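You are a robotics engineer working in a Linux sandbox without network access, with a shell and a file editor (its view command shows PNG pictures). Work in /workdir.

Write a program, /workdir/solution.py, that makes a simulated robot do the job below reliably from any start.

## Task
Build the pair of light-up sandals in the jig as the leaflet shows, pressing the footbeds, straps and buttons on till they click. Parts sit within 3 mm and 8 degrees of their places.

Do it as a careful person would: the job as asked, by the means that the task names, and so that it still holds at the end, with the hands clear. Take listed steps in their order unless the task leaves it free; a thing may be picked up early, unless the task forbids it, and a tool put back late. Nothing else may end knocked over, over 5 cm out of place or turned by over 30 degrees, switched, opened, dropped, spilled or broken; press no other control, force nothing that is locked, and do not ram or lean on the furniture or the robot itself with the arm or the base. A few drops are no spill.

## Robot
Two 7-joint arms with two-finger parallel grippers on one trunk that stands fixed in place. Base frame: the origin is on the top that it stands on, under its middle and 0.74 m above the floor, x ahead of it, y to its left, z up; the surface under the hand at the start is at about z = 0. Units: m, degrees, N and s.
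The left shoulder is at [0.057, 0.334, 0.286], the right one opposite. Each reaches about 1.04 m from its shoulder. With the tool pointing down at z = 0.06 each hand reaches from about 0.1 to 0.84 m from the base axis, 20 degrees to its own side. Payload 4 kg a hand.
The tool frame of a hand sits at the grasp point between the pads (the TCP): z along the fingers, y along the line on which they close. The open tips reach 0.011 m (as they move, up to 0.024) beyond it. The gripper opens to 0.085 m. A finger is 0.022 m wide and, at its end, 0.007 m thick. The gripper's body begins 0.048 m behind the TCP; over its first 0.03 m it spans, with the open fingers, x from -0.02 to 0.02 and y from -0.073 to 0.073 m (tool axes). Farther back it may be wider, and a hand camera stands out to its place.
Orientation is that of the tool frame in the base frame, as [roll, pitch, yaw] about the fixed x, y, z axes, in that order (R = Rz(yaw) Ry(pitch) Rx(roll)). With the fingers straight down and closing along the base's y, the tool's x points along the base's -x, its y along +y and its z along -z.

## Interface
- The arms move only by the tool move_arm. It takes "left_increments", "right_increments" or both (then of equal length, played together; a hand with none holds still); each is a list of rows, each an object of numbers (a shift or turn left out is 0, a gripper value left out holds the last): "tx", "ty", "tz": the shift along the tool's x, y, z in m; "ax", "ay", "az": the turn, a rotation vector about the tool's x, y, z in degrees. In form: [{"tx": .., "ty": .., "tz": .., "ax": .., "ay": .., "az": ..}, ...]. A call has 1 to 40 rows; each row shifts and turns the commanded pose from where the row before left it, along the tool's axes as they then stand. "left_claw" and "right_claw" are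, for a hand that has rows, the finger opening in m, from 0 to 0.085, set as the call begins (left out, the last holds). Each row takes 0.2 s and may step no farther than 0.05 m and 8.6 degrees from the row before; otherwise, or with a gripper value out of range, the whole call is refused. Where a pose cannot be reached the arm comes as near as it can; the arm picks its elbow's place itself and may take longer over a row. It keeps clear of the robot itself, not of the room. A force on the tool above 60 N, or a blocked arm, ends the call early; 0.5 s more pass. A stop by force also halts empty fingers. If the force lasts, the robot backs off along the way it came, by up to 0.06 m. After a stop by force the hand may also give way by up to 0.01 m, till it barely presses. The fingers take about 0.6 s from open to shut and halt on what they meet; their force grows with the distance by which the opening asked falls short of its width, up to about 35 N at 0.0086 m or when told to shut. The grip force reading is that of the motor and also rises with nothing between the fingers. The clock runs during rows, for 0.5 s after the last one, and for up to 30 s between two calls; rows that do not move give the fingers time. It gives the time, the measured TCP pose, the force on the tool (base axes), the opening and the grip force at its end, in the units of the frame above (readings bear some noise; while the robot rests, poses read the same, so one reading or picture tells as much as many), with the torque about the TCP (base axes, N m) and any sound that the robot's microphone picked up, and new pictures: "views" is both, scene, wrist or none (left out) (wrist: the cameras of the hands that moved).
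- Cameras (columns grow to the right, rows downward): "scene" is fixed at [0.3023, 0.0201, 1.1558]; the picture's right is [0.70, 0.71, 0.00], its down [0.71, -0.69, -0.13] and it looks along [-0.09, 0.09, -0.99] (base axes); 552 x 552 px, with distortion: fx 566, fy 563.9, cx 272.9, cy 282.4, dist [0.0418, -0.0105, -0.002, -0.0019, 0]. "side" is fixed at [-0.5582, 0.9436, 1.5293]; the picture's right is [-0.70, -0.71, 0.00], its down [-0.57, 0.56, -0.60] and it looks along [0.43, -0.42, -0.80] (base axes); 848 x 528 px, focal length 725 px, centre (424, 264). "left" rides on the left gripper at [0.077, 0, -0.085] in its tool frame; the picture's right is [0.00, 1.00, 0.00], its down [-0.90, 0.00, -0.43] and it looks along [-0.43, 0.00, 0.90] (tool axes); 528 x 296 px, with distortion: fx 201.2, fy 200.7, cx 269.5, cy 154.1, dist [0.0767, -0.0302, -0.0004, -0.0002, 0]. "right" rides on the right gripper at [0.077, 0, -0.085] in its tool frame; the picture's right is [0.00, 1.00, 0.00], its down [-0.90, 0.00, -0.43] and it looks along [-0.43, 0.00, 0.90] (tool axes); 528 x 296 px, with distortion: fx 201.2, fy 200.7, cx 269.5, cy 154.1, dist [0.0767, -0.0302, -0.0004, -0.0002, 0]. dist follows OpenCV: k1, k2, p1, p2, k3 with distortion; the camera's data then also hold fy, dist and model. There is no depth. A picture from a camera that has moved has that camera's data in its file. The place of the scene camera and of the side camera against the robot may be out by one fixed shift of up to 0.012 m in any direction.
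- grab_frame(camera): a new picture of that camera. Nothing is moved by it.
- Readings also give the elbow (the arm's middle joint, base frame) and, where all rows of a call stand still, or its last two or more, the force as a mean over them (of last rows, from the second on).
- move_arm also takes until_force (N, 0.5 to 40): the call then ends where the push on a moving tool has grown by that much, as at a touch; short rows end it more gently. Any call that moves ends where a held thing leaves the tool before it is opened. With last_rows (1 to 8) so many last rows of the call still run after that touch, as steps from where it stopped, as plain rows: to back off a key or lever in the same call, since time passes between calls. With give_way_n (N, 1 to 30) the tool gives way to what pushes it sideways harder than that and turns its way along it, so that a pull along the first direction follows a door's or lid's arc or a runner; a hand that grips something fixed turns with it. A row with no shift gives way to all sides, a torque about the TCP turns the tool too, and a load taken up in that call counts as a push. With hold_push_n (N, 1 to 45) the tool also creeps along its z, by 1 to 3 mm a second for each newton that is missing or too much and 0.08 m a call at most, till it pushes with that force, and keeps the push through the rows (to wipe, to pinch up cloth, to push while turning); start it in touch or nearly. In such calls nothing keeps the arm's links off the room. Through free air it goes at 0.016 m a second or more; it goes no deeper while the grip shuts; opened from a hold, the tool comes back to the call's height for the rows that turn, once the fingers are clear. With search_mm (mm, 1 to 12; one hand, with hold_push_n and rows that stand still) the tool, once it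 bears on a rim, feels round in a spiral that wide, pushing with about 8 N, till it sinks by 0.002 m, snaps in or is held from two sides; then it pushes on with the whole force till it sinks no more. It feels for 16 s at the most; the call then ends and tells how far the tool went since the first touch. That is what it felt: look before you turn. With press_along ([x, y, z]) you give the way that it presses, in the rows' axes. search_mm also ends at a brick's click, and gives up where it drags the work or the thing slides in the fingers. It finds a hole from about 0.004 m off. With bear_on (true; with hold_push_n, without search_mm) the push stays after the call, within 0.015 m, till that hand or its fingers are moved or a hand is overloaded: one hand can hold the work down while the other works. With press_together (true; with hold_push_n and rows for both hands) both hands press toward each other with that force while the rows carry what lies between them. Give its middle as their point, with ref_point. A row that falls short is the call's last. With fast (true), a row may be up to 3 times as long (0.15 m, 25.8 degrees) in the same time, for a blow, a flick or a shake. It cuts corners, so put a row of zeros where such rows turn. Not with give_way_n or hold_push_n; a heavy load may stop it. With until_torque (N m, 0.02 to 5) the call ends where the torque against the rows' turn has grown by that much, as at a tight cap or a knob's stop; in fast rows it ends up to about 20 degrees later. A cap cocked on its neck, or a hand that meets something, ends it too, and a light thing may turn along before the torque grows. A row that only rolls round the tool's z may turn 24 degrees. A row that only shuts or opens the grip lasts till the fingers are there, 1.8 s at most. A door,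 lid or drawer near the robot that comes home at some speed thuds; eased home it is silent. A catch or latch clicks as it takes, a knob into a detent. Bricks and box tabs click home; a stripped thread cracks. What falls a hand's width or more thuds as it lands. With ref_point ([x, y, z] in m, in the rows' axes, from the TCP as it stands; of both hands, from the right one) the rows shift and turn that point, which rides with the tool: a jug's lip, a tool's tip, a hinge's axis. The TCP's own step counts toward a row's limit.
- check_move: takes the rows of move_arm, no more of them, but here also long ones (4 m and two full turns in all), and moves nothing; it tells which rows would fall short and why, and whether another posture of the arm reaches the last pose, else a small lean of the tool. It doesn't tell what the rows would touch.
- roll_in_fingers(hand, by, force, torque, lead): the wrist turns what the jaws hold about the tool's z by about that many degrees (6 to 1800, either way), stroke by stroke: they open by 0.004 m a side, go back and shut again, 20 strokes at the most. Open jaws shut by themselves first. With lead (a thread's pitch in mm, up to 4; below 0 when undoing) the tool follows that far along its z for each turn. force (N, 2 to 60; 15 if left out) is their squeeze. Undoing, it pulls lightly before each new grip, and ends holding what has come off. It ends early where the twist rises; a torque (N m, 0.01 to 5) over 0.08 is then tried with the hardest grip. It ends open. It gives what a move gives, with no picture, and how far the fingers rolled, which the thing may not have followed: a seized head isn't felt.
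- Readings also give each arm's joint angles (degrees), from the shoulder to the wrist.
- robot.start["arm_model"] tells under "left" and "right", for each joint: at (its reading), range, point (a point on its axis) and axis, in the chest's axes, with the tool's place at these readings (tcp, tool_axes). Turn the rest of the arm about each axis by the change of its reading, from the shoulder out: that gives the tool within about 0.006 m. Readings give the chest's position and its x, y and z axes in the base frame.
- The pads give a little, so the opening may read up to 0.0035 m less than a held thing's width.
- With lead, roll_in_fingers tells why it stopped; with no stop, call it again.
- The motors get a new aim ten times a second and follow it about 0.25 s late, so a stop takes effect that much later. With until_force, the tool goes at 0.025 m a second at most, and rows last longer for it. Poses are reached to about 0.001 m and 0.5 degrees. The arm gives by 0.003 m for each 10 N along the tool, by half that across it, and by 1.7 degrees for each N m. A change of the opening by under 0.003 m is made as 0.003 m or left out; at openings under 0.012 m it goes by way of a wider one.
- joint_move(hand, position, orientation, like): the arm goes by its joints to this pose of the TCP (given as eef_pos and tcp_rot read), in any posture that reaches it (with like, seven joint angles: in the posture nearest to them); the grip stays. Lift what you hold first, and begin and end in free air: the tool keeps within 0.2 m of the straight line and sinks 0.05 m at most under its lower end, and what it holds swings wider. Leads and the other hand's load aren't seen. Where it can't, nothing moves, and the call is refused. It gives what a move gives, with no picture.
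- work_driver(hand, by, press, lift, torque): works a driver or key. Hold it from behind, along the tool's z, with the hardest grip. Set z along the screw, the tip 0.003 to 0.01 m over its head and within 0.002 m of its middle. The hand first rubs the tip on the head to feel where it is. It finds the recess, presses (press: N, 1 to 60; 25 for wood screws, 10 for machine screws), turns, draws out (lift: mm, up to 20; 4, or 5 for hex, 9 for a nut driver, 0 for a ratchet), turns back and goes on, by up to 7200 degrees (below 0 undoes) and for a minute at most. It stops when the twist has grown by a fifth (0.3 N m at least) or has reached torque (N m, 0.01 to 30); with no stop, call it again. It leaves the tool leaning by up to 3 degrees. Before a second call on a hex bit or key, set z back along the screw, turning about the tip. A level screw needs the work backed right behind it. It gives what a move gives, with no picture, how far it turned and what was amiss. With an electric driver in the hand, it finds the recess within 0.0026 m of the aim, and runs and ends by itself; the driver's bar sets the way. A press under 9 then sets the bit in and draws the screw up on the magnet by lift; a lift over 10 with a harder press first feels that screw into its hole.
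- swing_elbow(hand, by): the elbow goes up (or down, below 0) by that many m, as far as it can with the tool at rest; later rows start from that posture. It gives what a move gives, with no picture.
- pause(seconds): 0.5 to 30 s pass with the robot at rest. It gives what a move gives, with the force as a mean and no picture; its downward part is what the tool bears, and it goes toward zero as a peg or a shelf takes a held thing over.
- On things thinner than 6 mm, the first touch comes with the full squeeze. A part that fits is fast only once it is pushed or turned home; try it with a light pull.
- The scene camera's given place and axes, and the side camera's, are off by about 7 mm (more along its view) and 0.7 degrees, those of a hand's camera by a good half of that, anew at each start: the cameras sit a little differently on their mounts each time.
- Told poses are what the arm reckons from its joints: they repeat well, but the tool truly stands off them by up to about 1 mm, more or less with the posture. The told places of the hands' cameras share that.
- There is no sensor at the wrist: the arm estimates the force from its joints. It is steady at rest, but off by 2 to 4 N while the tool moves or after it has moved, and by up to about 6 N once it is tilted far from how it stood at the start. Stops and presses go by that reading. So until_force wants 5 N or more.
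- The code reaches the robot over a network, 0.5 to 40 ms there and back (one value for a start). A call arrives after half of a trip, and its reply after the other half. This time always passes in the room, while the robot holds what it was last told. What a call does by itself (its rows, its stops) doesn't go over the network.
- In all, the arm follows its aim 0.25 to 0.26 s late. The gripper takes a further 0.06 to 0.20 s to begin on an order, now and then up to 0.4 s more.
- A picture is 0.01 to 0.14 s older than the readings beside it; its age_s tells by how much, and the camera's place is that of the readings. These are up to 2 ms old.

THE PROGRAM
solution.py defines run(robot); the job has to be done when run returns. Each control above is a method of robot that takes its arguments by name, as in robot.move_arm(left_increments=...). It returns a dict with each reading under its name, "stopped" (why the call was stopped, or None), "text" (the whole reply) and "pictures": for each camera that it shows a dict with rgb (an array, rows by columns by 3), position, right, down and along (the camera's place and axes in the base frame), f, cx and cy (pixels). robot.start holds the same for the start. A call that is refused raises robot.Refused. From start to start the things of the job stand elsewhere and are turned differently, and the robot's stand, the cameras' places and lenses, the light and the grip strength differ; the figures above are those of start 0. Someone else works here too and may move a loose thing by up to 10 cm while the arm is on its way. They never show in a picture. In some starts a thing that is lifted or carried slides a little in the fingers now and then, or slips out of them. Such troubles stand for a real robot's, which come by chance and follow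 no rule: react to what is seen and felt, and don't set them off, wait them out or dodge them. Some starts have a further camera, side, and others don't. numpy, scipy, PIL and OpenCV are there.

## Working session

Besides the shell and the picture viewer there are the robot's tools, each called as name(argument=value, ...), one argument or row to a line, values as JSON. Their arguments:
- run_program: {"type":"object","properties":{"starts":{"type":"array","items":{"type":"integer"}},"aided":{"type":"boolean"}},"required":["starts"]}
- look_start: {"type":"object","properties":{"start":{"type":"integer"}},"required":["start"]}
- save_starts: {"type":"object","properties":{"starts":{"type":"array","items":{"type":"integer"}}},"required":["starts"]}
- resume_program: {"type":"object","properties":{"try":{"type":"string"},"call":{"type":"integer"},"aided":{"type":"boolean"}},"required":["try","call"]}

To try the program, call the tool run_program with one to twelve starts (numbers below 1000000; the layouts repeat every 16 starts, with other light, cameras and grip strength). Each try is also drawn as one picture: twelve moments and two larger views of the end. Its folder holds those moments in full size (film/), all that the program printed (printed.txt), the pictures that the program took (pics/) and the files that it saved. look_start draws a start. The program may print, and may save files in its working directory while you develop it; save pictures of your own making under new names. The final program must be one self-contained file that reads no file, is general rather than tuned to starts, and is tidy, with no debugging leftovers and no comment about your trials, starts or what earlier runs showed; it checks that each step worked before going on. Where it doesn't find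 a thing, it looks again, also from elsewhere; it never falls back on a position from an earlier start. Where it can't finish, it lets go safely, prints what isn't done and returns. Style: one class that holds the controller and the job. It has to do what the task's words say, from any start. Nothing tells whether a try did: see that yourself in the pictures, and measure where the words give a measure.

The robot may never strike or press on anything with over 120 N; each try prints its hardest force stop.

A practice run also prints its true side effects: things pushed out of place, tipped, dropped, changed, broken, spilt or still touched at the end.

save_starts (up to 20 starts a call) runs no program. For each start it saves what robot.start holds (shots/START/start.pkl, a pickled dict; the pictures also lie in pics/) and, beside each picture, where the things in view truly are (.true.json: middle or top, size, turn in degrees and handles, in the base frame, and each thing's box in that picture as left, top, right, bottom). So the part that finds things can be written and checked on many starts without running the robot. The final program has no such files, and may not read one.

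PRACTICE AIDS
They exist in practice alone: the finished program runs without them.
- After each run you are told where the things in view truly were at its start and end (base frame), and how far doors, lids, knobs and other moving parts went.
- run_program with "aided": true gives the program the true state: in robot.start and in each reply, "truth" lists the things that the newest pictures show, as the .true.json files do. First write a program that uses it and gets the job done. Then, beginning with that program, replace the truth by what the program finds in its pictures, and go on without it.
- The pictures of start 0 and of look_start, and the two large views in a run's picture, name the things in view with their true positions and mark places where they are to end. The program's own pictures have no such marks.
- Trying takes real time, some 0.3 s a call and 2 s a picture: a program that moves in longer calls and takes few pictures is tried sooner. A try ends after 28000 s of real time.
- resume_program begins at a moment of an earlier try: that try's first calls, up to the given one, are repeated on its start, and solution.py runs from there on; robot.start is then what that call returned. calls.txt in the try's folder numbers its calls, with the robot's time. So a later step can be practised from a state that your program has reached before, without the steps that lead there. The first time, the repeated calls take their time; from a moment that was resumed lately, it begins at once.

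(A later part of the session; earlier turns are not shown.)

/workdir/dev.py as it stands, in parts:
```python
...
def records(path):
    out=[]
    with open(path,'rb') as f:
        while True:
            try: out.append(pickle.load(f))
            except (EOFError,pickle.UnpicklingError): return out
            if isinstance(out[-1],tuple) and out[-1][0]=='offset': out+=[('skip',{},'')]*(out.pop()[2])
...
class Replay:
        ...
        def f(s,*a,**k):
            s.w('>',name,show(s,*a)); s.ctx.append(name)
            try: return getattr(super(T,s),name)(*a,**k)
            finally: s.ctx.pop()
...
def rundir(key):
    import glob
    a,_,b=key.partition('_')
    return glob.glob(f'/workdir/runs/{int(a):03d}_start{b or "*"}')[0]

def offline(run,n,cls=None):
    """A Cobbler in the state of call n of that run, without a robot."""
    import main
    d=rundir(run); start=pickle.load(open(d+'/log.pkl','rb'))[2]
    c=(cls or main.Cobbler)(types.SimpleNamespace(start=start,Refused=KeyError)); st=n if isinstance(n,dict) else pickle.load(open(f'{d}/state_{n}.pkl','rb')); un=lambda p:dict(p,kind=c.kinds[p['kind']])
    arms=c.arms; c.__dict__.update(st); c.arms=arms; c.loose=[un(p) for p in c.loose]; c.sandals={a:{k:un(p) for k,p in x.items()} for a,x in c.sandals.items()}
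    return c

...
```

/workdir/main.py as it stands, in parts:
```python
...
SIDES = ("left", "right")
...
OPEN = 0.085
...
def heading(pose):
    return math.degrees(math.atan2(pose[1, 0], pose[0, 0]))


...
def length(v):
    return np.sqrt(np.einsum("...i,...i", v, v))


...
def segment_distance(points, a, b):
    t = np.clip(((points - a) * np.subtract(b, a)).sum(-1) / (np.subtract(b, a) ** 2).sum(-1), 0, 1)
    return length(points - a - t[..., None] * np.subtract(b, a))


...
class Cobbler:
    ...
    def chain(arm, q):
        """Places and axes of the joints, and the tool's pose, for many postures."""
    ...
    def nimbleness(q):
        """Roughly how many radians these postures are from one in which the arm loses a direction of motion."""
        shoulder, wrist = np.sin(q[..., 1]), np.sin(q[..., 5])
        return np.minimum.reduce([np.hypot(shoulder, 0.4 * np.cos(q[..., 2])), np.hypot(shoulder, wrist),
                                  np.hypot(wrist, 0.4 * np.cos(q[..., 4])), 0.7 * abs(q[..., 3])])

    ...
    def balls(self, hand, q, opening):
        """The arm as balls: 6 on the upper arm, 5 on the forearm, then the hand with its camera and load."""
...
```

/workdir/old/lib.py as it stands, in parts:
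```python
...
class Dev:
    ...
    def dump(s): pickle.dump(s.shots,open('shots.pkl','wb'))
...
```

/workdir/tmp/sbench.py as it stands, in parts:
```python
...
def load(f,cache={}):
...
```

View /workdir/tmp/a.png

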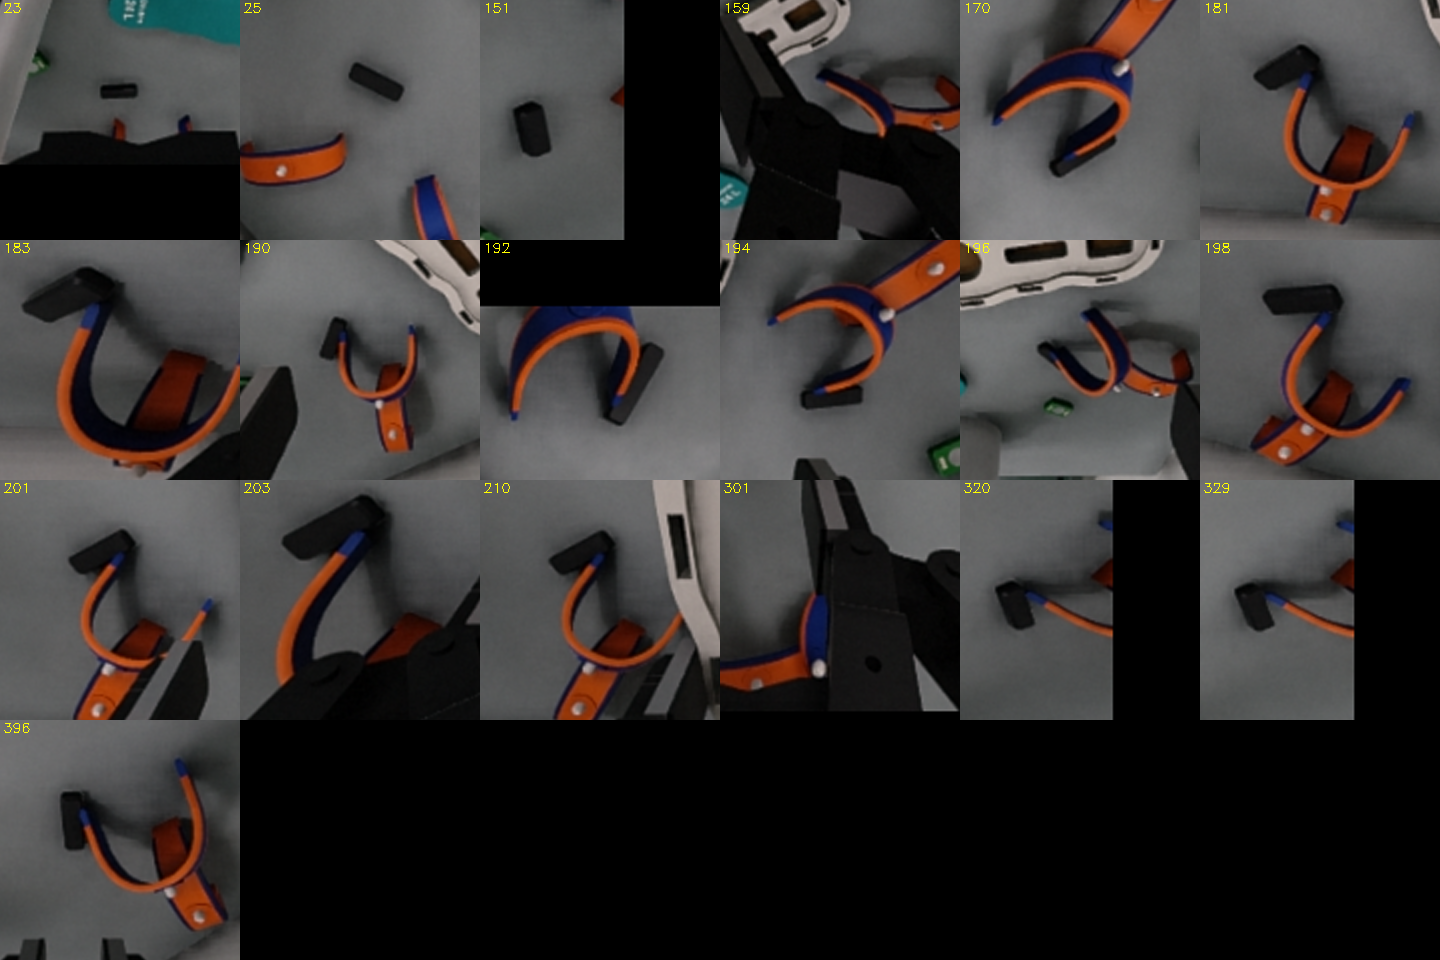

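```bash
cd /workdir && sed -n '/^ 17[6-9]/p;/^ 18[0-9]/p' runs/036_start172/out.txt | cut -c1-160; cat > tmp/hit.py <<'E'
import dev,sys,glob,numpy as np
from main import *
run=sys.argv[1]; n=int(sys.argv[2]); d=dev.rundir(run); L=dev.records(d+'/log.pkl')
c=dev.offline(run,max(k for k in (int(f.split('_')[-1][:-4]) for f in glob.glob(d+'/state_*')) if k<=n))
print('jig',c.jig[:3,3],heading(c.jig),'leaflet',c.leaflet[:3,3],heading(c.leaflet))
for i in range(n-6,n+3):
    nm,kw,out=L[i]
    if isinstance(out,str): print(i,nm,'REFUSED',out[:200],kw); continue
    if nm=='grab_frame': continue
    print(i,nm,{k:np.round(v,3) if not isinstance(v,str) else v for k,v in kw.items() if 'incr' not in k})
    for h in SIDES: print('    ',h,out[h+'_eef_pos'],out[h+'_tcp_rot'],out[h+'_joint angles'],out[h+'_elbow'],out[h+'_contact_force'])
    if i==n: print(out['text'][:600])
E
./py tmp/hit.py 36_172 184
```

```text
 178  772.1 r 778    > search 
 178  772.1 r 778      > travel right [ -67.6  -474.01  188.36] yaw -30 lean 15
 178  772.1 r 778        > travel left [445.1 329.9 660. ] yaw -0 lean 50
 179  777.8 r 785      > travel right [ -48.45 -454.87  188.36] yaw -60 lean 15
 183  796.2 r 797    > search 
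 183  796.2 r 798      > travel right [ 92.54 204.68 228.36] yaw 120 lean 15
 183  796.2 r 799      > travel left [ 92.54 204.68 228.36] yaw 120 lean 15
 183  796.2 r 799        > travel right [ 445.1 -330.1  660. ] yaw -0 lean 50
 184  801.2 r 803    NOTE left outsole for the left sandal: the arm was stopped on its way: stopped (right hand): the force on the tool passed its limit at 60 N
 185  802.4 r 803    let_go r z196.3 err [-0.2  0.3 -0.2] F [1.6, 1.7, 1.5] w71.1 g 0.1 {'stops so far': '1, the hardest at 60 N'}
 185  802.4 r 803    > search 
 185  802.4 r 803      > travel right [ -8.    95.93 188.36] yaw -150 lean 15
 189  814.9 r 811    > search 
 189  814.9 r 811      > travel right [365.12 -19.48 195.47] yaw 0 lean 0
jig [ 0.28  0.07 -0.  ] -89.89892186419749 leaflet [ 0.51  0.07 -0.  ] -89.89892186419749
179 joint_move {'hand': 'left', 'position': array([0.45, 0.33, 0.66]), 'like': array([ -0.62, -16.14,  -0.  ,  73.59,  -0.54,  72.56,   0.61]), 'orientation': array([180., -50.,  -0.])}
     left [0.4449, 0.3293, 0.6604] [-179.9, -49.8, -0.1] [-2.2, -16.0, -1.0, 73.2, -1.2, 73.0, 1.0] [-0.0559, 0.3311, 0.6897] [2.4, 1.3, 0.2]
     right [0.4454, -0.3306, 0.6595] [179.6, -49.9, 0.4] [-1.4, -16.1, -0.4, 73.6, -0.7, 72.5, 1.0] [-0.0571, -0.333, 0.6899] [0.8, 1.8, 1.9]
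180 joint_move {'hand': 'right', 'position': array([ 0.14, -0.4 ,  0.59]), 'like': array([-88.99, -41.46,   2.21,  80.37, -17.17, 110.21, -48.36]), 'orientation': array([-147.15,  -11.08, -132.18])}
     left [0.4452, 0.3295, 0.6602] [-179.9, -49.7, -0.1] [-2.2, -15.9, -1.0, 73.2, -1.2, 72.9, 1.0] [-0.0559, 0.3311, 0.6897] [2.4, 1.2, 0.4]
     right [0.1382, -0.3988, 0.5906] [-147.2, -11.2, -132.1] [-86.6, -41.5, 1.6, 80.4, -15.9, 109.6, -50.3] [0.0379, -0.0519, 0.601] [1.0, -0.9, 1.2]
181 joint_move {'hand': 'right', 'position': array([-0.17, -0.31,  0.37]), 'like': array([-169.27,  -52.38,    9.03,  139.27,    9.94,   41.45,  -13.86]), 'orientation': array([-167.41,  -50.21,  166.34])}
     left [0.4452, 0.3295, 0.6602] [-179.9, -49.7, -0.1] [-2.2, -15.9, -1.0, 73.2, -1.2, 72.9, 1.0] [-0.0559, 0.3311, 0.6897] [2.5, 1.2, 0.2]
     right [-0.1674, -0.3061, 0.3658] [-167.5, -50.4, 166.4] [-167.7, -52.8, 8.8, 139.4, 11.9, 41.7, -16.3] [0.386, -0.2531, 0.5408] [1.0, 0.5, 2.2]
182 joint_move {'hand': 'right', 'position': array([-0.05, -0.46,  0.19]), 'like': array([-160.07,   -9.97,    0.  ,  142.62,  -19.01,   51.58,  112.46]), 'orientation': array([180., -15., -60.])}
     left [0.4452, 0.3295, 0.6601] [-179.9, -49.7, -0.1] [-2.2, -15.9, -1.0, 73.2, -1.2, 72.9, 1.0] [-0.0559, 0.3311, 0.6897] [2.5, 1.2, 0.1]
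     right [-0.0488, -0.455, 0.188] [179.9, -14.8, -60.1] [-151.2, -10.4, 7.0, 142.9, -17.4, 50.6, 109.4] [0.1229, -0.2891, 0.7] [2.6, 2.7, -1.5]
184 joint_move {'hand': 'right', 'position': array([ 0.08, -0.28,  0.54]), 'like': array([-169.27,  -63.11,   12.06,   87.72,    1.19,  111.27,  108.34]), 'orientation': array([135.75,   2.57, -72.63])}
     left [0.4452, 0.3295, 0.6601] [-179.9, -49.7, -0.1] [-2.2, -15.9, -1.0, 73.2, -1.2, 72.9, 1.0] [-0.0559, 0.3311, 0.6897] [2.4, 1.2, 1.1]
     right [0.0186, -0.4789, 0.1965] [-172.3, -14.0, -29.0] [-135.8, -5.0, -4.7, 137.2, -14.4, 59.3, 111.7] [0.083, -0.2999, 0.7049] [1.2, 0.4, 0.0]
time: 801.2
left_eef_pos: [0.4452, 0.3295, 0.6601]
left_tcp_rot: [-179.9, -49.7, -0.1]
left_contact_force: [2.4, 1.2, 1.1]
left_wrist_torque: [-0.23, 0.08, -0.08]
left_gripper_width: 0.0851
left_finger_force: 0.1
left_joint angles: [-2.2, -15.9, -1.0, 73.2, -1.2, 72.9, 1.0]
left_elbow: [-0.0559, 0.3311, 0.6897]
right_eef_pos: [0.0186, -0.4789, 0.1965]
right_tcp_rot: [-172.3, -14.0, -29.0]
right_contact_force: [1.2, 0.4, 0.0]
right_wrist_torque: [-0.15, 0.11, -0.12]
right_gripper_width: 0.0711
right_finger_force: 0.0
right_joint angles: [-135.8, -5.0, -4.7, 137.2, -14.4, 59.3, 111.7]
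right_elbo
185 move_arm {'right_claw': np.float64(0.072)}
     left [0.4452, 0.3295, 0.6602] [-179.9, -49.7, -0.1] [-2.2, -15.9, -1.0, 73.2, -1.2, 72.9, 1.0] [-0.0559, 0.3311, 0.6897] [2.5, 1.4, 1.0]
     right [0.0184, -0.4786, 0.1963] [-172.2, -13.9, -29.1] [-135.8, -5.0, -4.8, 137.2, -14.3, 59.3, 111.5] [0.083, -0.2999, 0.7049] [1.6, 1.7, 1.5]
186 joint_move {'hand': 'right', 'position': array([ 0.17, -0.33,  0.36]), 'like': array([-75.89, -38.37,  16.99, 127.57, -22.48, 101.42, 107.77]), 'orientation': array([179.97, -34.78,  21.82])}
     left [0.4453, 0.3295, 0.6601] [-179.9, -49.7, -0.1] [-2.2, -15.9, -1.0, 73.2, -1.2, 72.9, 1.0] [-0.0559, 0.3311, 0.6897] [2.4, 1.4, 1.1]
     right [0.1658, -0.3284, 0.3618] [179.7, -34.9, 21.8] [-71.0, -39.5, 18.0, 127.6, -22.5, 99.8, 103.8] [-0.032, -0.0799, 0.612] [1.0, -0.2, 1.1]
```

```bash
cd /workdir && cat > tmp/likes.py <<'E'
import glob,pickle,numpy as np,dev,os
rows=[]
for d in sorted(glob.glob('runs/02[5-9]_*')+glob.glob('runs/03*')):
    if not os.path.exists(d+'/log.pkl'): continue
    last=None
    with open(d+'/log.pkl','rb') as f:
        i=-1
        while True:
            try: n,kw,out=pickle.load(f)
            except Exception: break
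            i+=1
            if n=='joint_move' and last is not None:
                h=kw['hand']; bad=isinstance(out,str)
                rows.append(dict(d=d[5:],i=i,hand=h,like=kw['like'],pos=kw['position'],ori=kw['orientation'],start=last[h+'_joint angles'],held=last[h+'_finger_force']>1.5,
                    refused=out if bad else None,got=None if bad else out[h+'_joint angles'],stopped=None if bad else out['stopped'],dt=None if bad else out['time']-last['time']))
            if isinstance(out,dict) and 'left_eef_pos' in out: last={k:v for k,v in out.items() if k!='pictures'}
pickle.dump(rows,open('tmp/likes.pkl','wb')); print(len(rows))
E
timeout 570 ./py tmp/likes.py; cat > tmp/likes2.py <<'E'
import pickle,numpy as np
np.set_printoptions(precision=0,suppress=True,linewidth=200)
R=pickle.load(open('tmp/likes.pkl','rb'))
D=np.array([abs(np.subtract(r['got'],r['like'])).max() for r in R if r['got'] is not None])
print(len(D),[(t,int((D>t).sum())) for t in (3,5,10,15,20,30,45,90)], 'refused',sum(r['refused'] is not None for r in R))
for r in R:
    if r['got'] is not None and (abs(np.subtract(r['got'],r['like'])).max()>22 or r['stopped'] and 'left the tool' not in r['stopped']):
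        print(r['d'],r['i'],r['hand'][0],'like',np.array(r['like']),'got',np.array(r['got']),'pos',np.array(r['pos'])*1e3,(r['stopped'] or '')[20:50])
E
python3 tmp/likes2.py | cut -c1-220 | head -70
```

```text
13758
13702 [(3, 1391), (5, 363), (10, 89), (15, 44), (20, 31), (30, 19), (45, 9), (90, 3)] refused 56
025_start47 2213 l like [ 52.   8.  -0. 130.  -1.  42. -51.] got [63. 31. -0. 93. -0. 56. 47.] pos [220. 118. 157.]  the held thing left the tool;
025_start51 1393 r like [ 48.  -1. -14. 139.  60.  44.  55.] got [ 26.  -0. -36. 139.  61.  43.  55.] pos [ 349. -182.  234.] 
025_start53 1106 r like [-52.  -1.  13. 136.  -6.  43.  21.] got [-76.   0. -11. 136.  -6.  43.  21.] pos [ 177. -525.  172.] 
025_start61 524 r like [ 50.  16.   0. 124.  -0.  40. -50.] got [ 59.  39.   0.  82.  -0.  59. -22.] pos [264. -84. 139.] : the held thing left the tool
025_start65 339 l like [ 62.  20.  -0. 118.  -0.  42. 118.] got [ 52.  38.  -2.  84.   1.  58. 106.] pos [223.  17. 138.]  the held thing left the tool;
025_start65 532 r like [ 66.  35.  -0.  90.   0.  54. -65.] got [  47.   30.    1.  100.   -0.   50. -109.] pos [266. 124. 138.] : the held thing left the tool
027_start107 453 r like [ 44.  20.  -0. 118.   0.  42. 106.] got [  7.  19.  -0. 119.   1.  42. 101.] pos [317. -82. 137.] : the held thing left the tool
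027_start109 195 r like [ 80.  42.  -2.  92.  61.  56. -19.] got [76. 39. -4. 93. 55. 50. 10.] pos [362. 172. 166.] : the held thing left the tool
027_start109 800 l like [ 61.  17.   0. 117.  -1.  46. 119.] got [ 15.  27. -15. 105.   9.  50. 141.] pos [221.  24. 158.]  the held thing left the tool;
027_start111 19 r like [ 149.   -1.    0.  135.    9.   59. -155.] got [ 117.   -0.  -31.  134.    9.   59. -154.] pos [ -47. -220.  189.] 
029_start126 200 l like [ 51.  17.   0. 122.  -0.  41. 129.] got [ 12.  14.   1. 127.  -0.  39.  93.] pos [265.  73. 139.]  the held thing left the tool;
029_start130 844 r like [-15.  37. -21. 117. -34.  68. 112.] got [-25.  20. -26. 137. -49.  41.  93.] pos [ 283. -133.  178.] : the held thing left the tool
029_start133 139 l like [ 65.  24.   0. 111.  -0.  45. -65.] got [ 56.  20.  -1. 117.   0.  43. -38.] pos [224. -27. 138.]  the held thing left the tool;
034_start141 1196 r like [  86.   50.    0.   93.   70.   61. -137.] got [79. 32. -9. 84. 26. 65. 38.] pos [347. 180. 131.] : the held thing left the tool
034_start141 1443 r like [  27.   10.   -8.  108.   21.   57. -127.] got [   2.   36.    0.  107.   47.   62. -142.] pos [ 428. -185.  258.] : the held thing left the tool
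034_start142 357 l like [ 75.  26.   1. 100.  37.  46.  20.] got [ 60.  15.  -2. 120.  13.  33.  71.] pos [ 331. -118.  211.]  the held thing left the tool;
034_start142 384 r like [ 71.  43.  -0.  76.  17.  57. 100.] got [ 56.  31. -16.  96. -14.  57. 123.] pos [323. 200. 140.] : the held thing left the tool
034_start142 588 r like [ 61.  48.  -0.  65.   0.  67. -61.] got [ 55.  29.   0. 102.  -0.  50. -56.] pos [347. 200. 136.] : the held thing left the tool
034_start142 1308 l like [  74.   52.   34.   58.   11.   86. -100.] got [ 75.  44.  13.  74.   3.  48. -32.] pos [477. -50. 219.]  the held thing left the tool;
034_start142 1332 r like [-32.  22. -15. 122. -20.  65. 150.] got [ 19.  -6. -26. 144.  16.  44.  97.] pos [ 294. -291.  175.] : the held thing left the tool
034_start143 313 r like [ 73.  44.   0.  72.  -0.  64. -73.] got [ 54.  38.  -0.  84.   0.  58. -34.] pos [223. 223. 138.] : the held thing left the tool
034_start143 1376 l like [  45.   15.    0.  127.    0.   39. -105.] got [  52.   27.    3.  103.   -2.   49. -108.] pos [273. 117. 137.]  the held thing left the tool;
036_start172 184 r like [-169.  -63.   12.   88.    1.  111.  108.] got [-136.   -5.   -5.  137.  -14.   59.  112.] pos [  81. -276.  537.] : the force on the tool passed
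036_start172 195 r like [ 48.  -1. -33. 139. -10.  46.  78.] got [ 72.  -2.  -9. 140. -10.  46.  76.] pos [  48. -150.  164.] 
036_start173 117 l like [ 45.  27.  -0. 113.  21.  60.  31.] got [ -2.  20.   0. 126.  10.  58.  14.] pos [335. 185. 137.]  the held thing left the tool;
036_start173 534 r like [ 49.  17.  -0. 123.   0.  39. -49.] got [ 60.  37.   1.  85.  -1.  58. -46.] pos [271. -84. 137.] : the held thing left the tool
036_start174 772 r like [  40.    8.   -4.  113.    2.   50. -148.] got [  11.   28.   17.  100.   -9.   52. -152.] pos [337. -75. 232.] : the held thing left the tool
036_start175 18 r like [  81.   -1.    0.  131.   -0.   50. -111.] got [  52.   -0.  -29.  130.    0.   50. -111.] pos [ 95. -99. 196.] 
036_start182 144 l like [  96.   -3.   -0.  132.    0.   50. -126.] got [ -24.    2. -118.  131.    3.   50. -126.] pos [ 34. 109. 196.] 
036_start182 909 l like [ 56.  18.  -0. 121.  -0.  41. 125.] got [ 65.  34.  -3.  92.   2.  54. 111.] pos [249.  50. 138.]  the held thing left the tool;
```

```bash
cd /workdir && cat > tmp/likes3.py <<'E'
import pickle,numpy as np,types,tools,collections
from main import *
np.set_printoptions(precision=0,suppress=True,linewidth=200)
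R=pickle.load(open('tmp/likes.pkl','rb'))
c=Cobbler(types.SimpleNamespace(start=tools.load(0),Refused=KeyError))
print(np.degrees(c.arms['right']['range']).T)
print(collections.Counter(r['refused'][:170] for r in R if r['refused']))
def feats(r):
    h=r['hand']; q=np.radians(np.linspace(r['start'],r['like'],40)); J,_,T=c.chain(c.arms[h],q); P=T[:,:3,3]
    cen,rad=c.balls(h,q,OPEN); own=(length(cen[:,10:,None]-cen[:,None,:3])-rad[:3]-rad[10:,None]).min()
    top=c.arms[h]['shoulder']; col=(segment_distance(cen[:,9:],top*[1,1,0],top)-0.048-rad[9:]).min()
    lim=np.degrees(c.arms[h]['range']); sl=np.minimum(r['like']-lim[:,0],lim[:,1]-r['like'])
    return dict(dev=segment_distance(P,P[0],P[-1]+1e-6).max(),sink=P[[0,-1],2].min()-P[:,2].min(),nim=c.nimbleness(q).min(),own=own,col=col,slack=sl[[0,1,3,4,5,6]].min(),which=[0,1,3,4,5,6][sl[[0,1,3,4,5,6]].argmin()],wr=length((J[-1,5]-top)[:2]),span=abs(q[-1]-q[0]).max())
F=[feats(r) for r in R]; pickle.dump(F,open('tmp/likesF.pkl','wb'))
for r,f in zip(R,F):
    if r['refused'] or (r['d'],r['i'])==('036_start172',184):
        print(r['d'][:3]+r['d'][9:],r['i'],r['hand'][0],'H' if r['held'] else '-',np.array(r['start']),'>',np.array(r['like']),' '.join(f'{k}{v:.2f}' if k not in('which','slack') else f'{k}{v:.0f}' for k,v in f.items()))
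E
timeout 570 ./py tmp/likes3.py | cut -c1-260
```

```text
[[-175. -126.  -80.    2. -175. -117. -175.]
 [ 175.  126.   80.  145.  175.  117.  175.]]
Counter({'it found no way there; nothing moved': 56})
02547 2234 r H [ 15.  26.  24. 125. -50.  63. -24.] > [ 13.  41.   0. 106. -44.  73. 151.] dev0.01 sink0.00 nim0.57 own0.17 col0.19 slack24 which6 wr0.45 span3.06
02550 637 l H [-88.  16.   1. 127.  -0.  51.   0.] > [ -2.  27.  -0.  99. -10.  56. -67.] dev0.12 sink0.00 nim0.49 own0.14 col0.15 slack46 which3 wr0.45 span1.51
02550 638 l H [-88.  16.   1. 127.  -0.  51.   0.] > [ -4.  24.   3. 101. -13.  48. -69.] dev0.12 sink0.00 nim0.49 own0.14 col0.15 slack44 which3 wr0.43 span1.47
02551 1394 r H [ 26.  -0. -36. 139.  61.  43.  55.] > [  92.   46.    0.  103.   70.   62. -145.] dev0.03 sink0.00 nim0.33 own0.11 col0.14 slack30 which6 wr0.46 span3.50
02551 1396 r H [ 23.   7. -31. 135.  62.  52.  32.] > [  92.   46.    0.  103.   70.   62. -145.] dev0.05 sink0.00 nim0.36 own0.12 col0.17 slack30 which6 wr0.46 span3.10
02552 233 l H [ -9.  28.  -0. 122. -56.  48. -38.] > [-13.  40. -14. 112. -33.  70. 138.] dev0.01 sink0.00 nim0.62 own0.18 col0.20 slack33 which3 wr0.41 span3.06
02553 570 r H [  38.    4.    8.  123.  -13.   46. -153.] > [ 86.  34.   0. 107.  49.  48.  57.] dev0.03 sink0.00 nim0.40 own0.15 col0.16 slack38 which3 wr0.43 span3.66
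02553 572 r H [  40.   11.    9.  118.   -5.   46. -122.] > [ 86.  34.   0. 107.  49.  48.  57.] dev0.02 sink0.00 nim0.44 own0.20 col0.22 slack38 which3 wr0.43 span3.12
02553 573 r H [  40.   11.    9.  118.   -5.   46. -122.] > [ 82.  34.   0. 107.  51.  46.  59.] dev0.02 sink0.00 nim0.44 own0.20 col0.22 slack38 which3 wr0.43 span3.16
02554 455 r H [-116.   17.    5.  132.   -1.   57.    2.] > [  3.  31.   4. 100.   7.  72.  21.] dev0.13 sink0.00 nim0.50 own0.08 col0.09 slack45 which3 wr0.45 span2.07
02554 705 r H [  81.   38.   40.   82.  -24.   69. -158.] > [ 71.  35.   0.  99.  33.  31. 113.] dev0.05 sink0.00 nim0.62 own0.27 col0.37 slack46 which3 wr0.47 span4.73
02554 709 r H [ 70.  35.  -2.  98.  34.  32. 111.] > [ 47.  48.   6.  60. -23.  65. -55.] dev0.03 sink0.00 nim0.62 own0.27 col0.37 slack52 which5 wr0.61 span2.91
02554 710 r H [ 70.  35.  -2.  98.  34.  32. 111.] > [ 60.  42.  -3.  67. -11.  63. -24.] dev0.01 sink0.00 nim0.62 own0.27 col0.37 slack54 which5 wr0.58 span2.36
02554 838 r H [-23.  46.  -1.  77.  28.  64.  68.] > [ -35.   26.    2.  109.  -14.   24. -115.] dev0.03 sink0.01 nim0.56 own0.23 col0.33 slack36 which3 wr0.41 span3.19
02556 1116 l H [ 52.  33.  -3. 106.  30.  67.  76.] > [  90.   49.   -0.   95.   68.   63. -139.] dev0.04 sink0.00 nim0.68 own0.23 col0.25 slack36 which6 wr0.50 span3.76
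02558 219 r - [ 65.  47.  -4.  72. -33.  54. -75.] > [ 73.  66.  -0.  36. -17.  97. -42.] dev0.01 sink0.00 nim0.45 own0.36 col0.46 slack20 which5 wr0.69 span0.75
02558 221 r - [ 70.  50.   1.  57. -27.  71. -60.] > [ 73.  66.  -0.  36. -17.  97. -42.] dev0.01 sink0.00 nim0.45 own0.40 col0.50 slack20 which5 wr0.69 span0.45
02558 1930 l H [ 60.  24.  -2. 134.  85.  34.  39.] > [  62.   45.    0.  109.   59.   67. -153.] dev0.02 sink0.00 nim0.56 own0.13 col0.21 slack22 which6 wr0.43 span3.35
02565 621 l - [52. 53.  0. 24. -6. 78. 48.] > [ 78.  70.   0.  18. -12.  85.  61.] dev0.03 sink0.00 nim0.22 own0.46 col0.57 slack16 which3 wr0.71 span0.45
02565 623 l - [ 71.  61.  -0.  25. -11.  82.  58.] > [ 78.  70.   0.  18. -12.  85.  61.] dev0.00 sink0.00 nim0.22 own0.45 col0.57 slack16 which3 wr0.71 span0.17
02565 624 l - [ 71.  61.  -0.  25. -11.  82.  58.] > [  78.   70.    0.   18.  -12.   85. -119.] dev0.00 sink0.00 nim0.22 own0.45 col0.57 slack16 which3 wr0.71 span3.10
02565 626 l - [ 60.  58.   1.  24. -11.  85.  54.] > [  78.   70.    0.   18.  -12.   85. -119.] dev0.01 sink0.00 nim0.22 own0.45 col0.57 slack16 which3 wr0.71 span3.02
027108 342 r - [  0. -16.   0.  74.  -0.  72.   0.] > [  4.  23.  -0. 113.   0.  44. -34.] dev0.08 sink0.00 nim0.40 own0.22 col0.27 slack32 which3 wr0.38 span0.69
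027109 854 l H [-22.  22.  -2. 132. -46.  52. -32.] > [-16.  44. -17. 102. -23.  76. 148.] dev0.00 sink0.00 nim0.55 own0.14 col0.16 slack27 which6 wr0.47 span3.15
027109 856 l H [-23.  24.  -6. 125. -43.  57. -21.] > [-16.  44. -17. 102. -23.  76. 148.] dev0.00 sink0.00 nim0.57 own0.17 col0.18 slack27 which6 wr0.47 span2.95
027109 857 l H [-23.  24.  -6. 125. -43.  57. -21.] > [-12.  44. -17. 102. -26.  75. 147.] dev0.00 sink0.00 nim0.57 own0.17 col0.18 slack28 which6 wr0.46 span2.92
027110 112 l - [ -0. -16.   0.  74.  -1.  72.   0.] > [-44.  13.   0. 129.  -0.  38. -11.] dev0.12 sink0.00 nim0.40 own0.15 col0.17 slack16 which3 wr0.29 span0.96
027110 938 r H [  -2.   25.   -3.  131. -121.   19.  -34.] > [ -6.  -2.  28. 127. -49.  45. -27.] dev0.05 sink0.00 nim0.36 own0.14 col0.22 slack18 which3 wr0.25 span1.26
027111 491 l H [  59.   25.    3.  110.   -2.   45. -144.] > [ 66.  43.  -9.  85.  -7. 109. 122.] dev0.04 sink0.00 nim0.58 own0.14 col0.19 slack8 which5 wr0.53 span4.64
027111 805 l - [ -0. -16.   0.  74.  -0.  72.   0.] > [-34.  13.   0. 130.  -0.  37.  51.] dev0.11 sink0.00 nim0.40 own0.15 col0.17 slack15 which3 wr0.28 span0.98
02799 37 r - [-136.   12.    5.  127.   -5.   65.   -5.] > [ 19.   2.   0. 140.  -9.  62. -13.] dev0.13 sink0.00 nim0.40 own0.02 col0.01 slack5 which3 wr0.21 span2.70
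02799 39 r - [-10.   4.  -1. 139.  -9.  55. -16.] > [ 19.   2.   0. 140.  -9.  62. -13.] dev0.01 sink0.00 nim0.40 own0.02 col0.01 slack5 which3 wr0.21 span0.50
029124 1017 r H [-17.  24.   0. 128. -20.  64. -16.] > [-11.  44. -17. 102. -27.  74. 146.] dev0.01 sink0.00 nim0.57 own0.10 col0.08 slack29 which6 wr0.46 span2.82
029125 1194 r H [ 24.  12. -14. 117.  61.  38.  69.] > [  51.   48.  -36.  119.  131.   59. -142.] dev0.06 sink0.00 nim0.44 own0.19 col0.28 slack26 which3 wr0.38 span3.69
029126 802 l H [ 41.  12.  -3. 129.   7.  52.  17.] > [  90.   48.    0.   91.   66.   65. -133.] dev0.08 sink0.00 nim0.45 own0.12 col0.13 slack42 which6 wr0.52 span2.62
029127 789 l H [ 52.  40.  -3.  95. -30.  71. -38.] > [ 22.  35.   0. 108. -58.  72. 149.] dev0.00 sink0.00 nim0.70 own0.24 col0.30 slack26 which6 wr0.43 span3.26
029127 910 l H [ 39.  37.  -2. 103. -47.  54. -52.] > [ 28.  40.   3.  99. -57.  72. 146.] dev0.00 sink0.00 nim0.73 own0.26 col0.35 slack29 which6 wr0.48 span3.46
029127 1024 l H [ 21.  45. -21. 112. -58.  50. 145.] > [ 39.  29.   0. 109. -47.  57. -53.] dev0.01 sink0.00 nim0.63 own0.22 col0.31 slack36 which3 wr0.42 span3.45
029130 843 r H [-14.  17.  -2. 133. -38.  43. -46.] > [-11.  41. -18. 110. -30.  73. 149.] dev0.01 sink0.00 nim0.50 own0.14 col0.16 slack26 which6 wr0.43 span3.40
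029133 573 l H [-20.  24.  -3. 133. -48.  49. -35.] > [-11.  41. -18. 109. -31.  73. 148.] dev0.01 sink0.00 nim0.57 own0.13 col0.16 slack27 which6 wr0.43 span3.19
029133 575 l H [-22.  24.  -7. 129. -49.  58. -26.] > [-11.  41. -18. 109. -31.  73. 148.] dev0.00 sink0.00 nim0.56 own0.15 col0.18 slack27 which6 wr0.43 span3.04
032127 24 l H [ 12.  28.  -3. 124. -89.  40. -86.] > [ 28.  46.   0. 103. -58.  69. 149.] dev0.03 sink0.00 nim0.61 own0.17 col0.26 slack26 which6 wr0.46 span4.10
034140 835 l H [-113.   24.    2.  133.   -6.   61.   -3.] > [ 42.  19.   2. 105.  17.  71.  30.] dev0.16 sink0.00 nim0.52 own0.07 col0.04 slack40 which3 wr0.40 span2.71
034147 880 l H [-104.   32.   30.  137.   12.   56. -155.] > [  24.   39.   32.  116.    4.   76. -138.] dev0.12 sink0.00 nim0.63 own0.05 col0.02 slack29 which3 wr0.40 span2.24
034147 970 r H [ 69.  70.   1.  30.  40.  99. 102.] > [  87.   44.   -0.   97.   66.   60. -134.] dev0.02 sink0.00 nim0.36 own0.28 col0.38 slack41 which6 wr0.49 span4.12
034147 971 r H [ 69.  70.   1.  30.  40.  99. 102.] > [  82.   46.   -5.   87.   68.   63. -120.] dev0.02 sink0.00 nim0.36 own0.31 col0.41 slack54 which5 wr0.53 span3.88
034147 972 r H [ 69.  70.   1.  30.  40.  99. 102.] > [ 81.  48.  -1.  82.  58.  67. -84.] dev0.02 sink0.00 nim0.36 own0.33 col0.43 slack50 which5 wr0.55 span3.25
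034150 480 r H [-117.   17.    4.  132.   -1.   57.    2.] > [22. 33.  5. 98.  5. 78. 20.] dev0.16 sink0.00 nim0.50 own0.08 col0.09 slack39 which5 wr0.47 span2.43
034153 1553 l H [ 56.  32.  -0.  85.   8.  65. 111.] > [  67.   47.    0.  102.   54.   72. -149.] dev0.02 sink0.00 nim0.66 own0.25 col0.31 slack26 which6 wr0.47 span4.54
034153 1555 l H [62. 36.  6. 90. 18. 68. 56.] > [  67.   47.    0.  102.   54.   72. -149.] dev0.01 sink0.00 nim0.71 own0.25 col0.31 slack26 which6 wr0.47 span3.58
034153 1805 l H [  69.   43.   11.   96.   46.   72. -139.] > [49. 40.  0. 98. 25. 74. 28.] dev0.01 sink0.00 nim0.75 own0.24 col0.26 slack43 which5 wr0.48 span2.90
036172 184 r - [-151.  -10.    7.  143.  -17.   51.  109.] > [-169.  -63.   12.   88.    1.  111.  108.] dev0.12 sink0.00 nim0.44 own0.04 col0.04 slack6 which0 wr0.25 span1.06
036172 854 l H [-113.   24.    3.  133.   -6.   61.   -3.] > [ -7.  27.  -5. 105. -27.  78. -50.] dev0.13 sink0.00 nim0.57 own0.07 col0.04 slack39 which5 wr0.42 span1.85
036172 1226 r H [-16.  24.  -2. 128. -49.  51. -37.] > [  0.  45.  -0.  96. -34.  83. 153.] dev0.01 sink0.00 nim0.57 own0.16 col0.20 slack22 which6 wr0.49 span3.32
036175 220 l H [ 57.  59.  -3.  47.  29.  86. 128.] > [  69.   62.    0.   49.   50.   97. -121.] dev0.01 sink0.00 nim0.57 own0.37 col0.49 slack20 which5 wr0.66 span4.35
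036179 988 l H [-125.   21.    7.  140.   20.   54.   14.] > [-29.  25. -20. 115.  13.  69.  16.] dev0.14 sink0.00 nim0.53 own0.06 col0.02 slack30 which3 wr0.37 span1.69
036179 989 l H [-125.   21.    7.  140.   20.   54.   14.] > [  6.  22.  -2. 119.  23.  68.  20.] dev0.16 sink0.00 nim0.53 own0.06 col0.02 slack26 which3 wr0.35 span2.30
```

```bash
cd /workdir && cat > tmp/likes4.py <<'E'
import pickle,numpy as np
np.set_printoptions(precision=0,suppress=True,linewidth=200)
R=pickle.load(open('tmp/likes.pkl','rb')); F=pickle.load(open('tmp/likesF.pkl','rb'))
ok=[(r,f) for r,f in zip(R,F) if r['got'] is not None and not r['stopped']]
Q=np.array([r['like'] for r,f in ok]); D=np.array([abs(np.subtract(r['got'],r['like'])).max() for r,f in ok]); H=np.array([r['held'] for r,f in ok])
def show(name,v,edges):
    print(name,[(f'{a}..{b}',int(((v>=a)&(v<b)).sum()),int(((v>=a)&(v<b)&H).sum()),int((((v>=a)&(v<b))&(D>12)).sum())) for a,b in zip(edges,edges[1:])])
show('|j1|',abs(Q[:,0]),[0,100,120,130,140,150,160,165,176])
show('j2',Q[:,1],[-130,-60,-45,-30,-20,-8,-4,-2,2,4,8,60,130])
show('|j6|',abs(Q[:,5]),[0,5,10,20,100,110,120])
show('own',np.array([f['own'] for r,f in ok]),[-1,0.02,0.03,0.04,0.05,0.07,1])
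show('col',np.array([f['col'] for r,f in ok]),[-1,0.01,0.02,0.03,0.04,0.05,0.07,1])
for (r,f),d in zip(ok,D):
    if d>12 and abs(r['like'][1])>4: print(r['d'],r['i'],np.array(r['like']),np.array(r['got']))
print()
for (r,f),d in zip(ok,D):
    if abs(r['like'][0])>150: print(r['d'][:3]+r['d'][9:],r['i'],r['hand'][0],'H' if r['held'] else '-',np.array(r['like']),np.array(r['pos'])*1e3,round(d))
E
python3 tmp/likes4.py | cut -c1-330 | head -70
```

```text
|j1| [('0..100', 13438, 2319, 32), ('100..120', 105, 5, 2), ('120..130', 22, 0, 0), ('130..140', 39, 0, 0), ('140..150', 21, 0, 2), ('150..160', 14, 0, 2), ('160..165', 8, 0, 0), ('165..176', 6, 0, 1)]
j2 [('-130..-60', 0, 0, 0), ('-60..-45', 2, 0, 0), ('-45..-30', 9, 0, 0), ('-30..-20', 16, 0, 0), ('-20..-8', 1162, 6, 0), ('-8..-4', 89, 3, 0), ('-4..-2', 47, 0, 2), ('-2..2', 149, 10, 32), ('2..4', 98, 6, 4), ('4..8', 362, 43, 1), ('8..60', 11423, 2241, 0), ('60..130', 296, 15, 0)]
|j6| [('0..5', 11, 0, 0), ('5..10', 17, 1, 0), ('10..20', 162, 3, 0), ('20..100', 13349, 2307, 39), ('100..110', 98, 11, 0), ('110..120', 16, 2, 0)]
own [('-1..0.02', 45, 4, 1), ('0.02..0.03', 82, 2, 3), ('0.03..0.04', 90, 7, 2), ('0.04..0.05', 102, 9, 3), ('0.05..0.07', 196, 30, 8), ('0.07..1', 13138, 2272, 22)]
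col [('-1..0.01', 1, 1, 0), ('0.01..0.02', 28, 1, 1), ('0.02..0.03', 82, 9, 1), ('0.03..0.04', 105, 16, 4), ('0.04..0.05', 87, 17, 1), ('0.05..0.07', 177, 15, 4), ('0.07..1', 13173, 2265, 28)]
025_start51 281 [-169.    5.  -11.  139.   -2.   48.   30.] [-158.    4.    1.  139.   -4.   48.   32.]

02550 80 r - [165.   3.   0. 139.  -7.  63. -10.] [ -35. -340.  178.] 9
02550 190 r - [169. -33.  -6.  70.  17. 111.  39.] [ -47. -252.  638.] 5
02551 281 r - [-169.    5.  -11.  139.   -2.   48.   30.] [ -79. -400.  150.] 12
02551 1376 l - [156.  18. -27. 122.  16.  54.  47.] [-210.  294.  152.] 3
02551 1377 l - [166.  24. -29. 127.  20.  59.  -0.] [-136.  315.  133.] 1
02551 1379 l - [159.   8.  -9. 124.  40.  86. -20.] [-43. 105. 301.] 6
02551 1658 r - [ 160.    4.   18.  137.   23.   49. -134.] [ -40. -136.  171.] 10
02552 1378 r - [169.  15. -27. 131.  21.  61.  35.] [-111. -293.  162.] 5
02553 989 l - [ 162.  -19.  -60.  130.  -12.   75. -154.] [ 10. 445. 229.] 6
02553 1182 r - [-163.   26.  -29.  110.  -24.   81.  -25.] [ -16. -586.  251.] 5
02554 796 l - [154.   9.   0. 132.  -2.  64.  -3.] [-65. 279. 178.] 8
02556 352 r - [-162.    7.    0.  134.   -9.   63.  -13.] [ -45. -410.  178.] 5
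02556 824 l - [-154.   12.   -0.  127.  -12.   64.  -19.] [-75. 460. 178.] 6
02556 829 l - [-150.   14.   -0.  137.  -11.   43.  159.] [-78. 455. 121.] 3
02561 1691 r - [151.  -0. -11. 118.  22.  79.  84.] [ -90. -163.  281.] 9
027105 823 r - [-158.   14.   -0.  126.   -7.   65.  -10.] [ -86. -426.  175.] 5
029131 79 l - [157.   0.   0. 142.  35.  47.  57.] [-54. 142. 178.] 12
034142 1029 l - [-153.   10.  -70.  130.    8.   61.  167.] [ 65. 492. 189.] 1
034153 1000 r - [-157.   14.   -0.  126.   -6.   65.  -10.] [ -86. -427.  175.] 6
036172 106 l - [-159.   11.  -60.  135.    6.   53.  155.] [ 36. 483. 161.] 4
036172 181 r - [-169.  -52.    9.  139.   10.   41.  -14.] [-168. -306.  366.] 2
036172 182 r - [-160.  -10.    0.  143.  -19.   52.  112.] [ -48. -455.  188.] 9
036172 209 l - [-164.    6.    0.  141.   -8.   57.  -10.] [-18. 390. 160.] 6
036175 1065 l - [-150.   27.    0.  126.  -29.   60.  -20.] [-43. 537. 135.] 4
036179 35 r - [162.   5.   0. 136.   8.  63.  12.] [ -35. -260.  178.] 5
036182 37 l - [-159.    4.    0.  138.  -10.   62.  -14.] [-15. 410. 178.] 13
036182 50 r - [-155.    5.   -0.  137.  -12.   62.  -18.] [ -15. -430.  178.] 7
036182 344 r - [169. -12.  -5. 134.  28.  78.  26.] [ -14. -180.  273.] 6
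```

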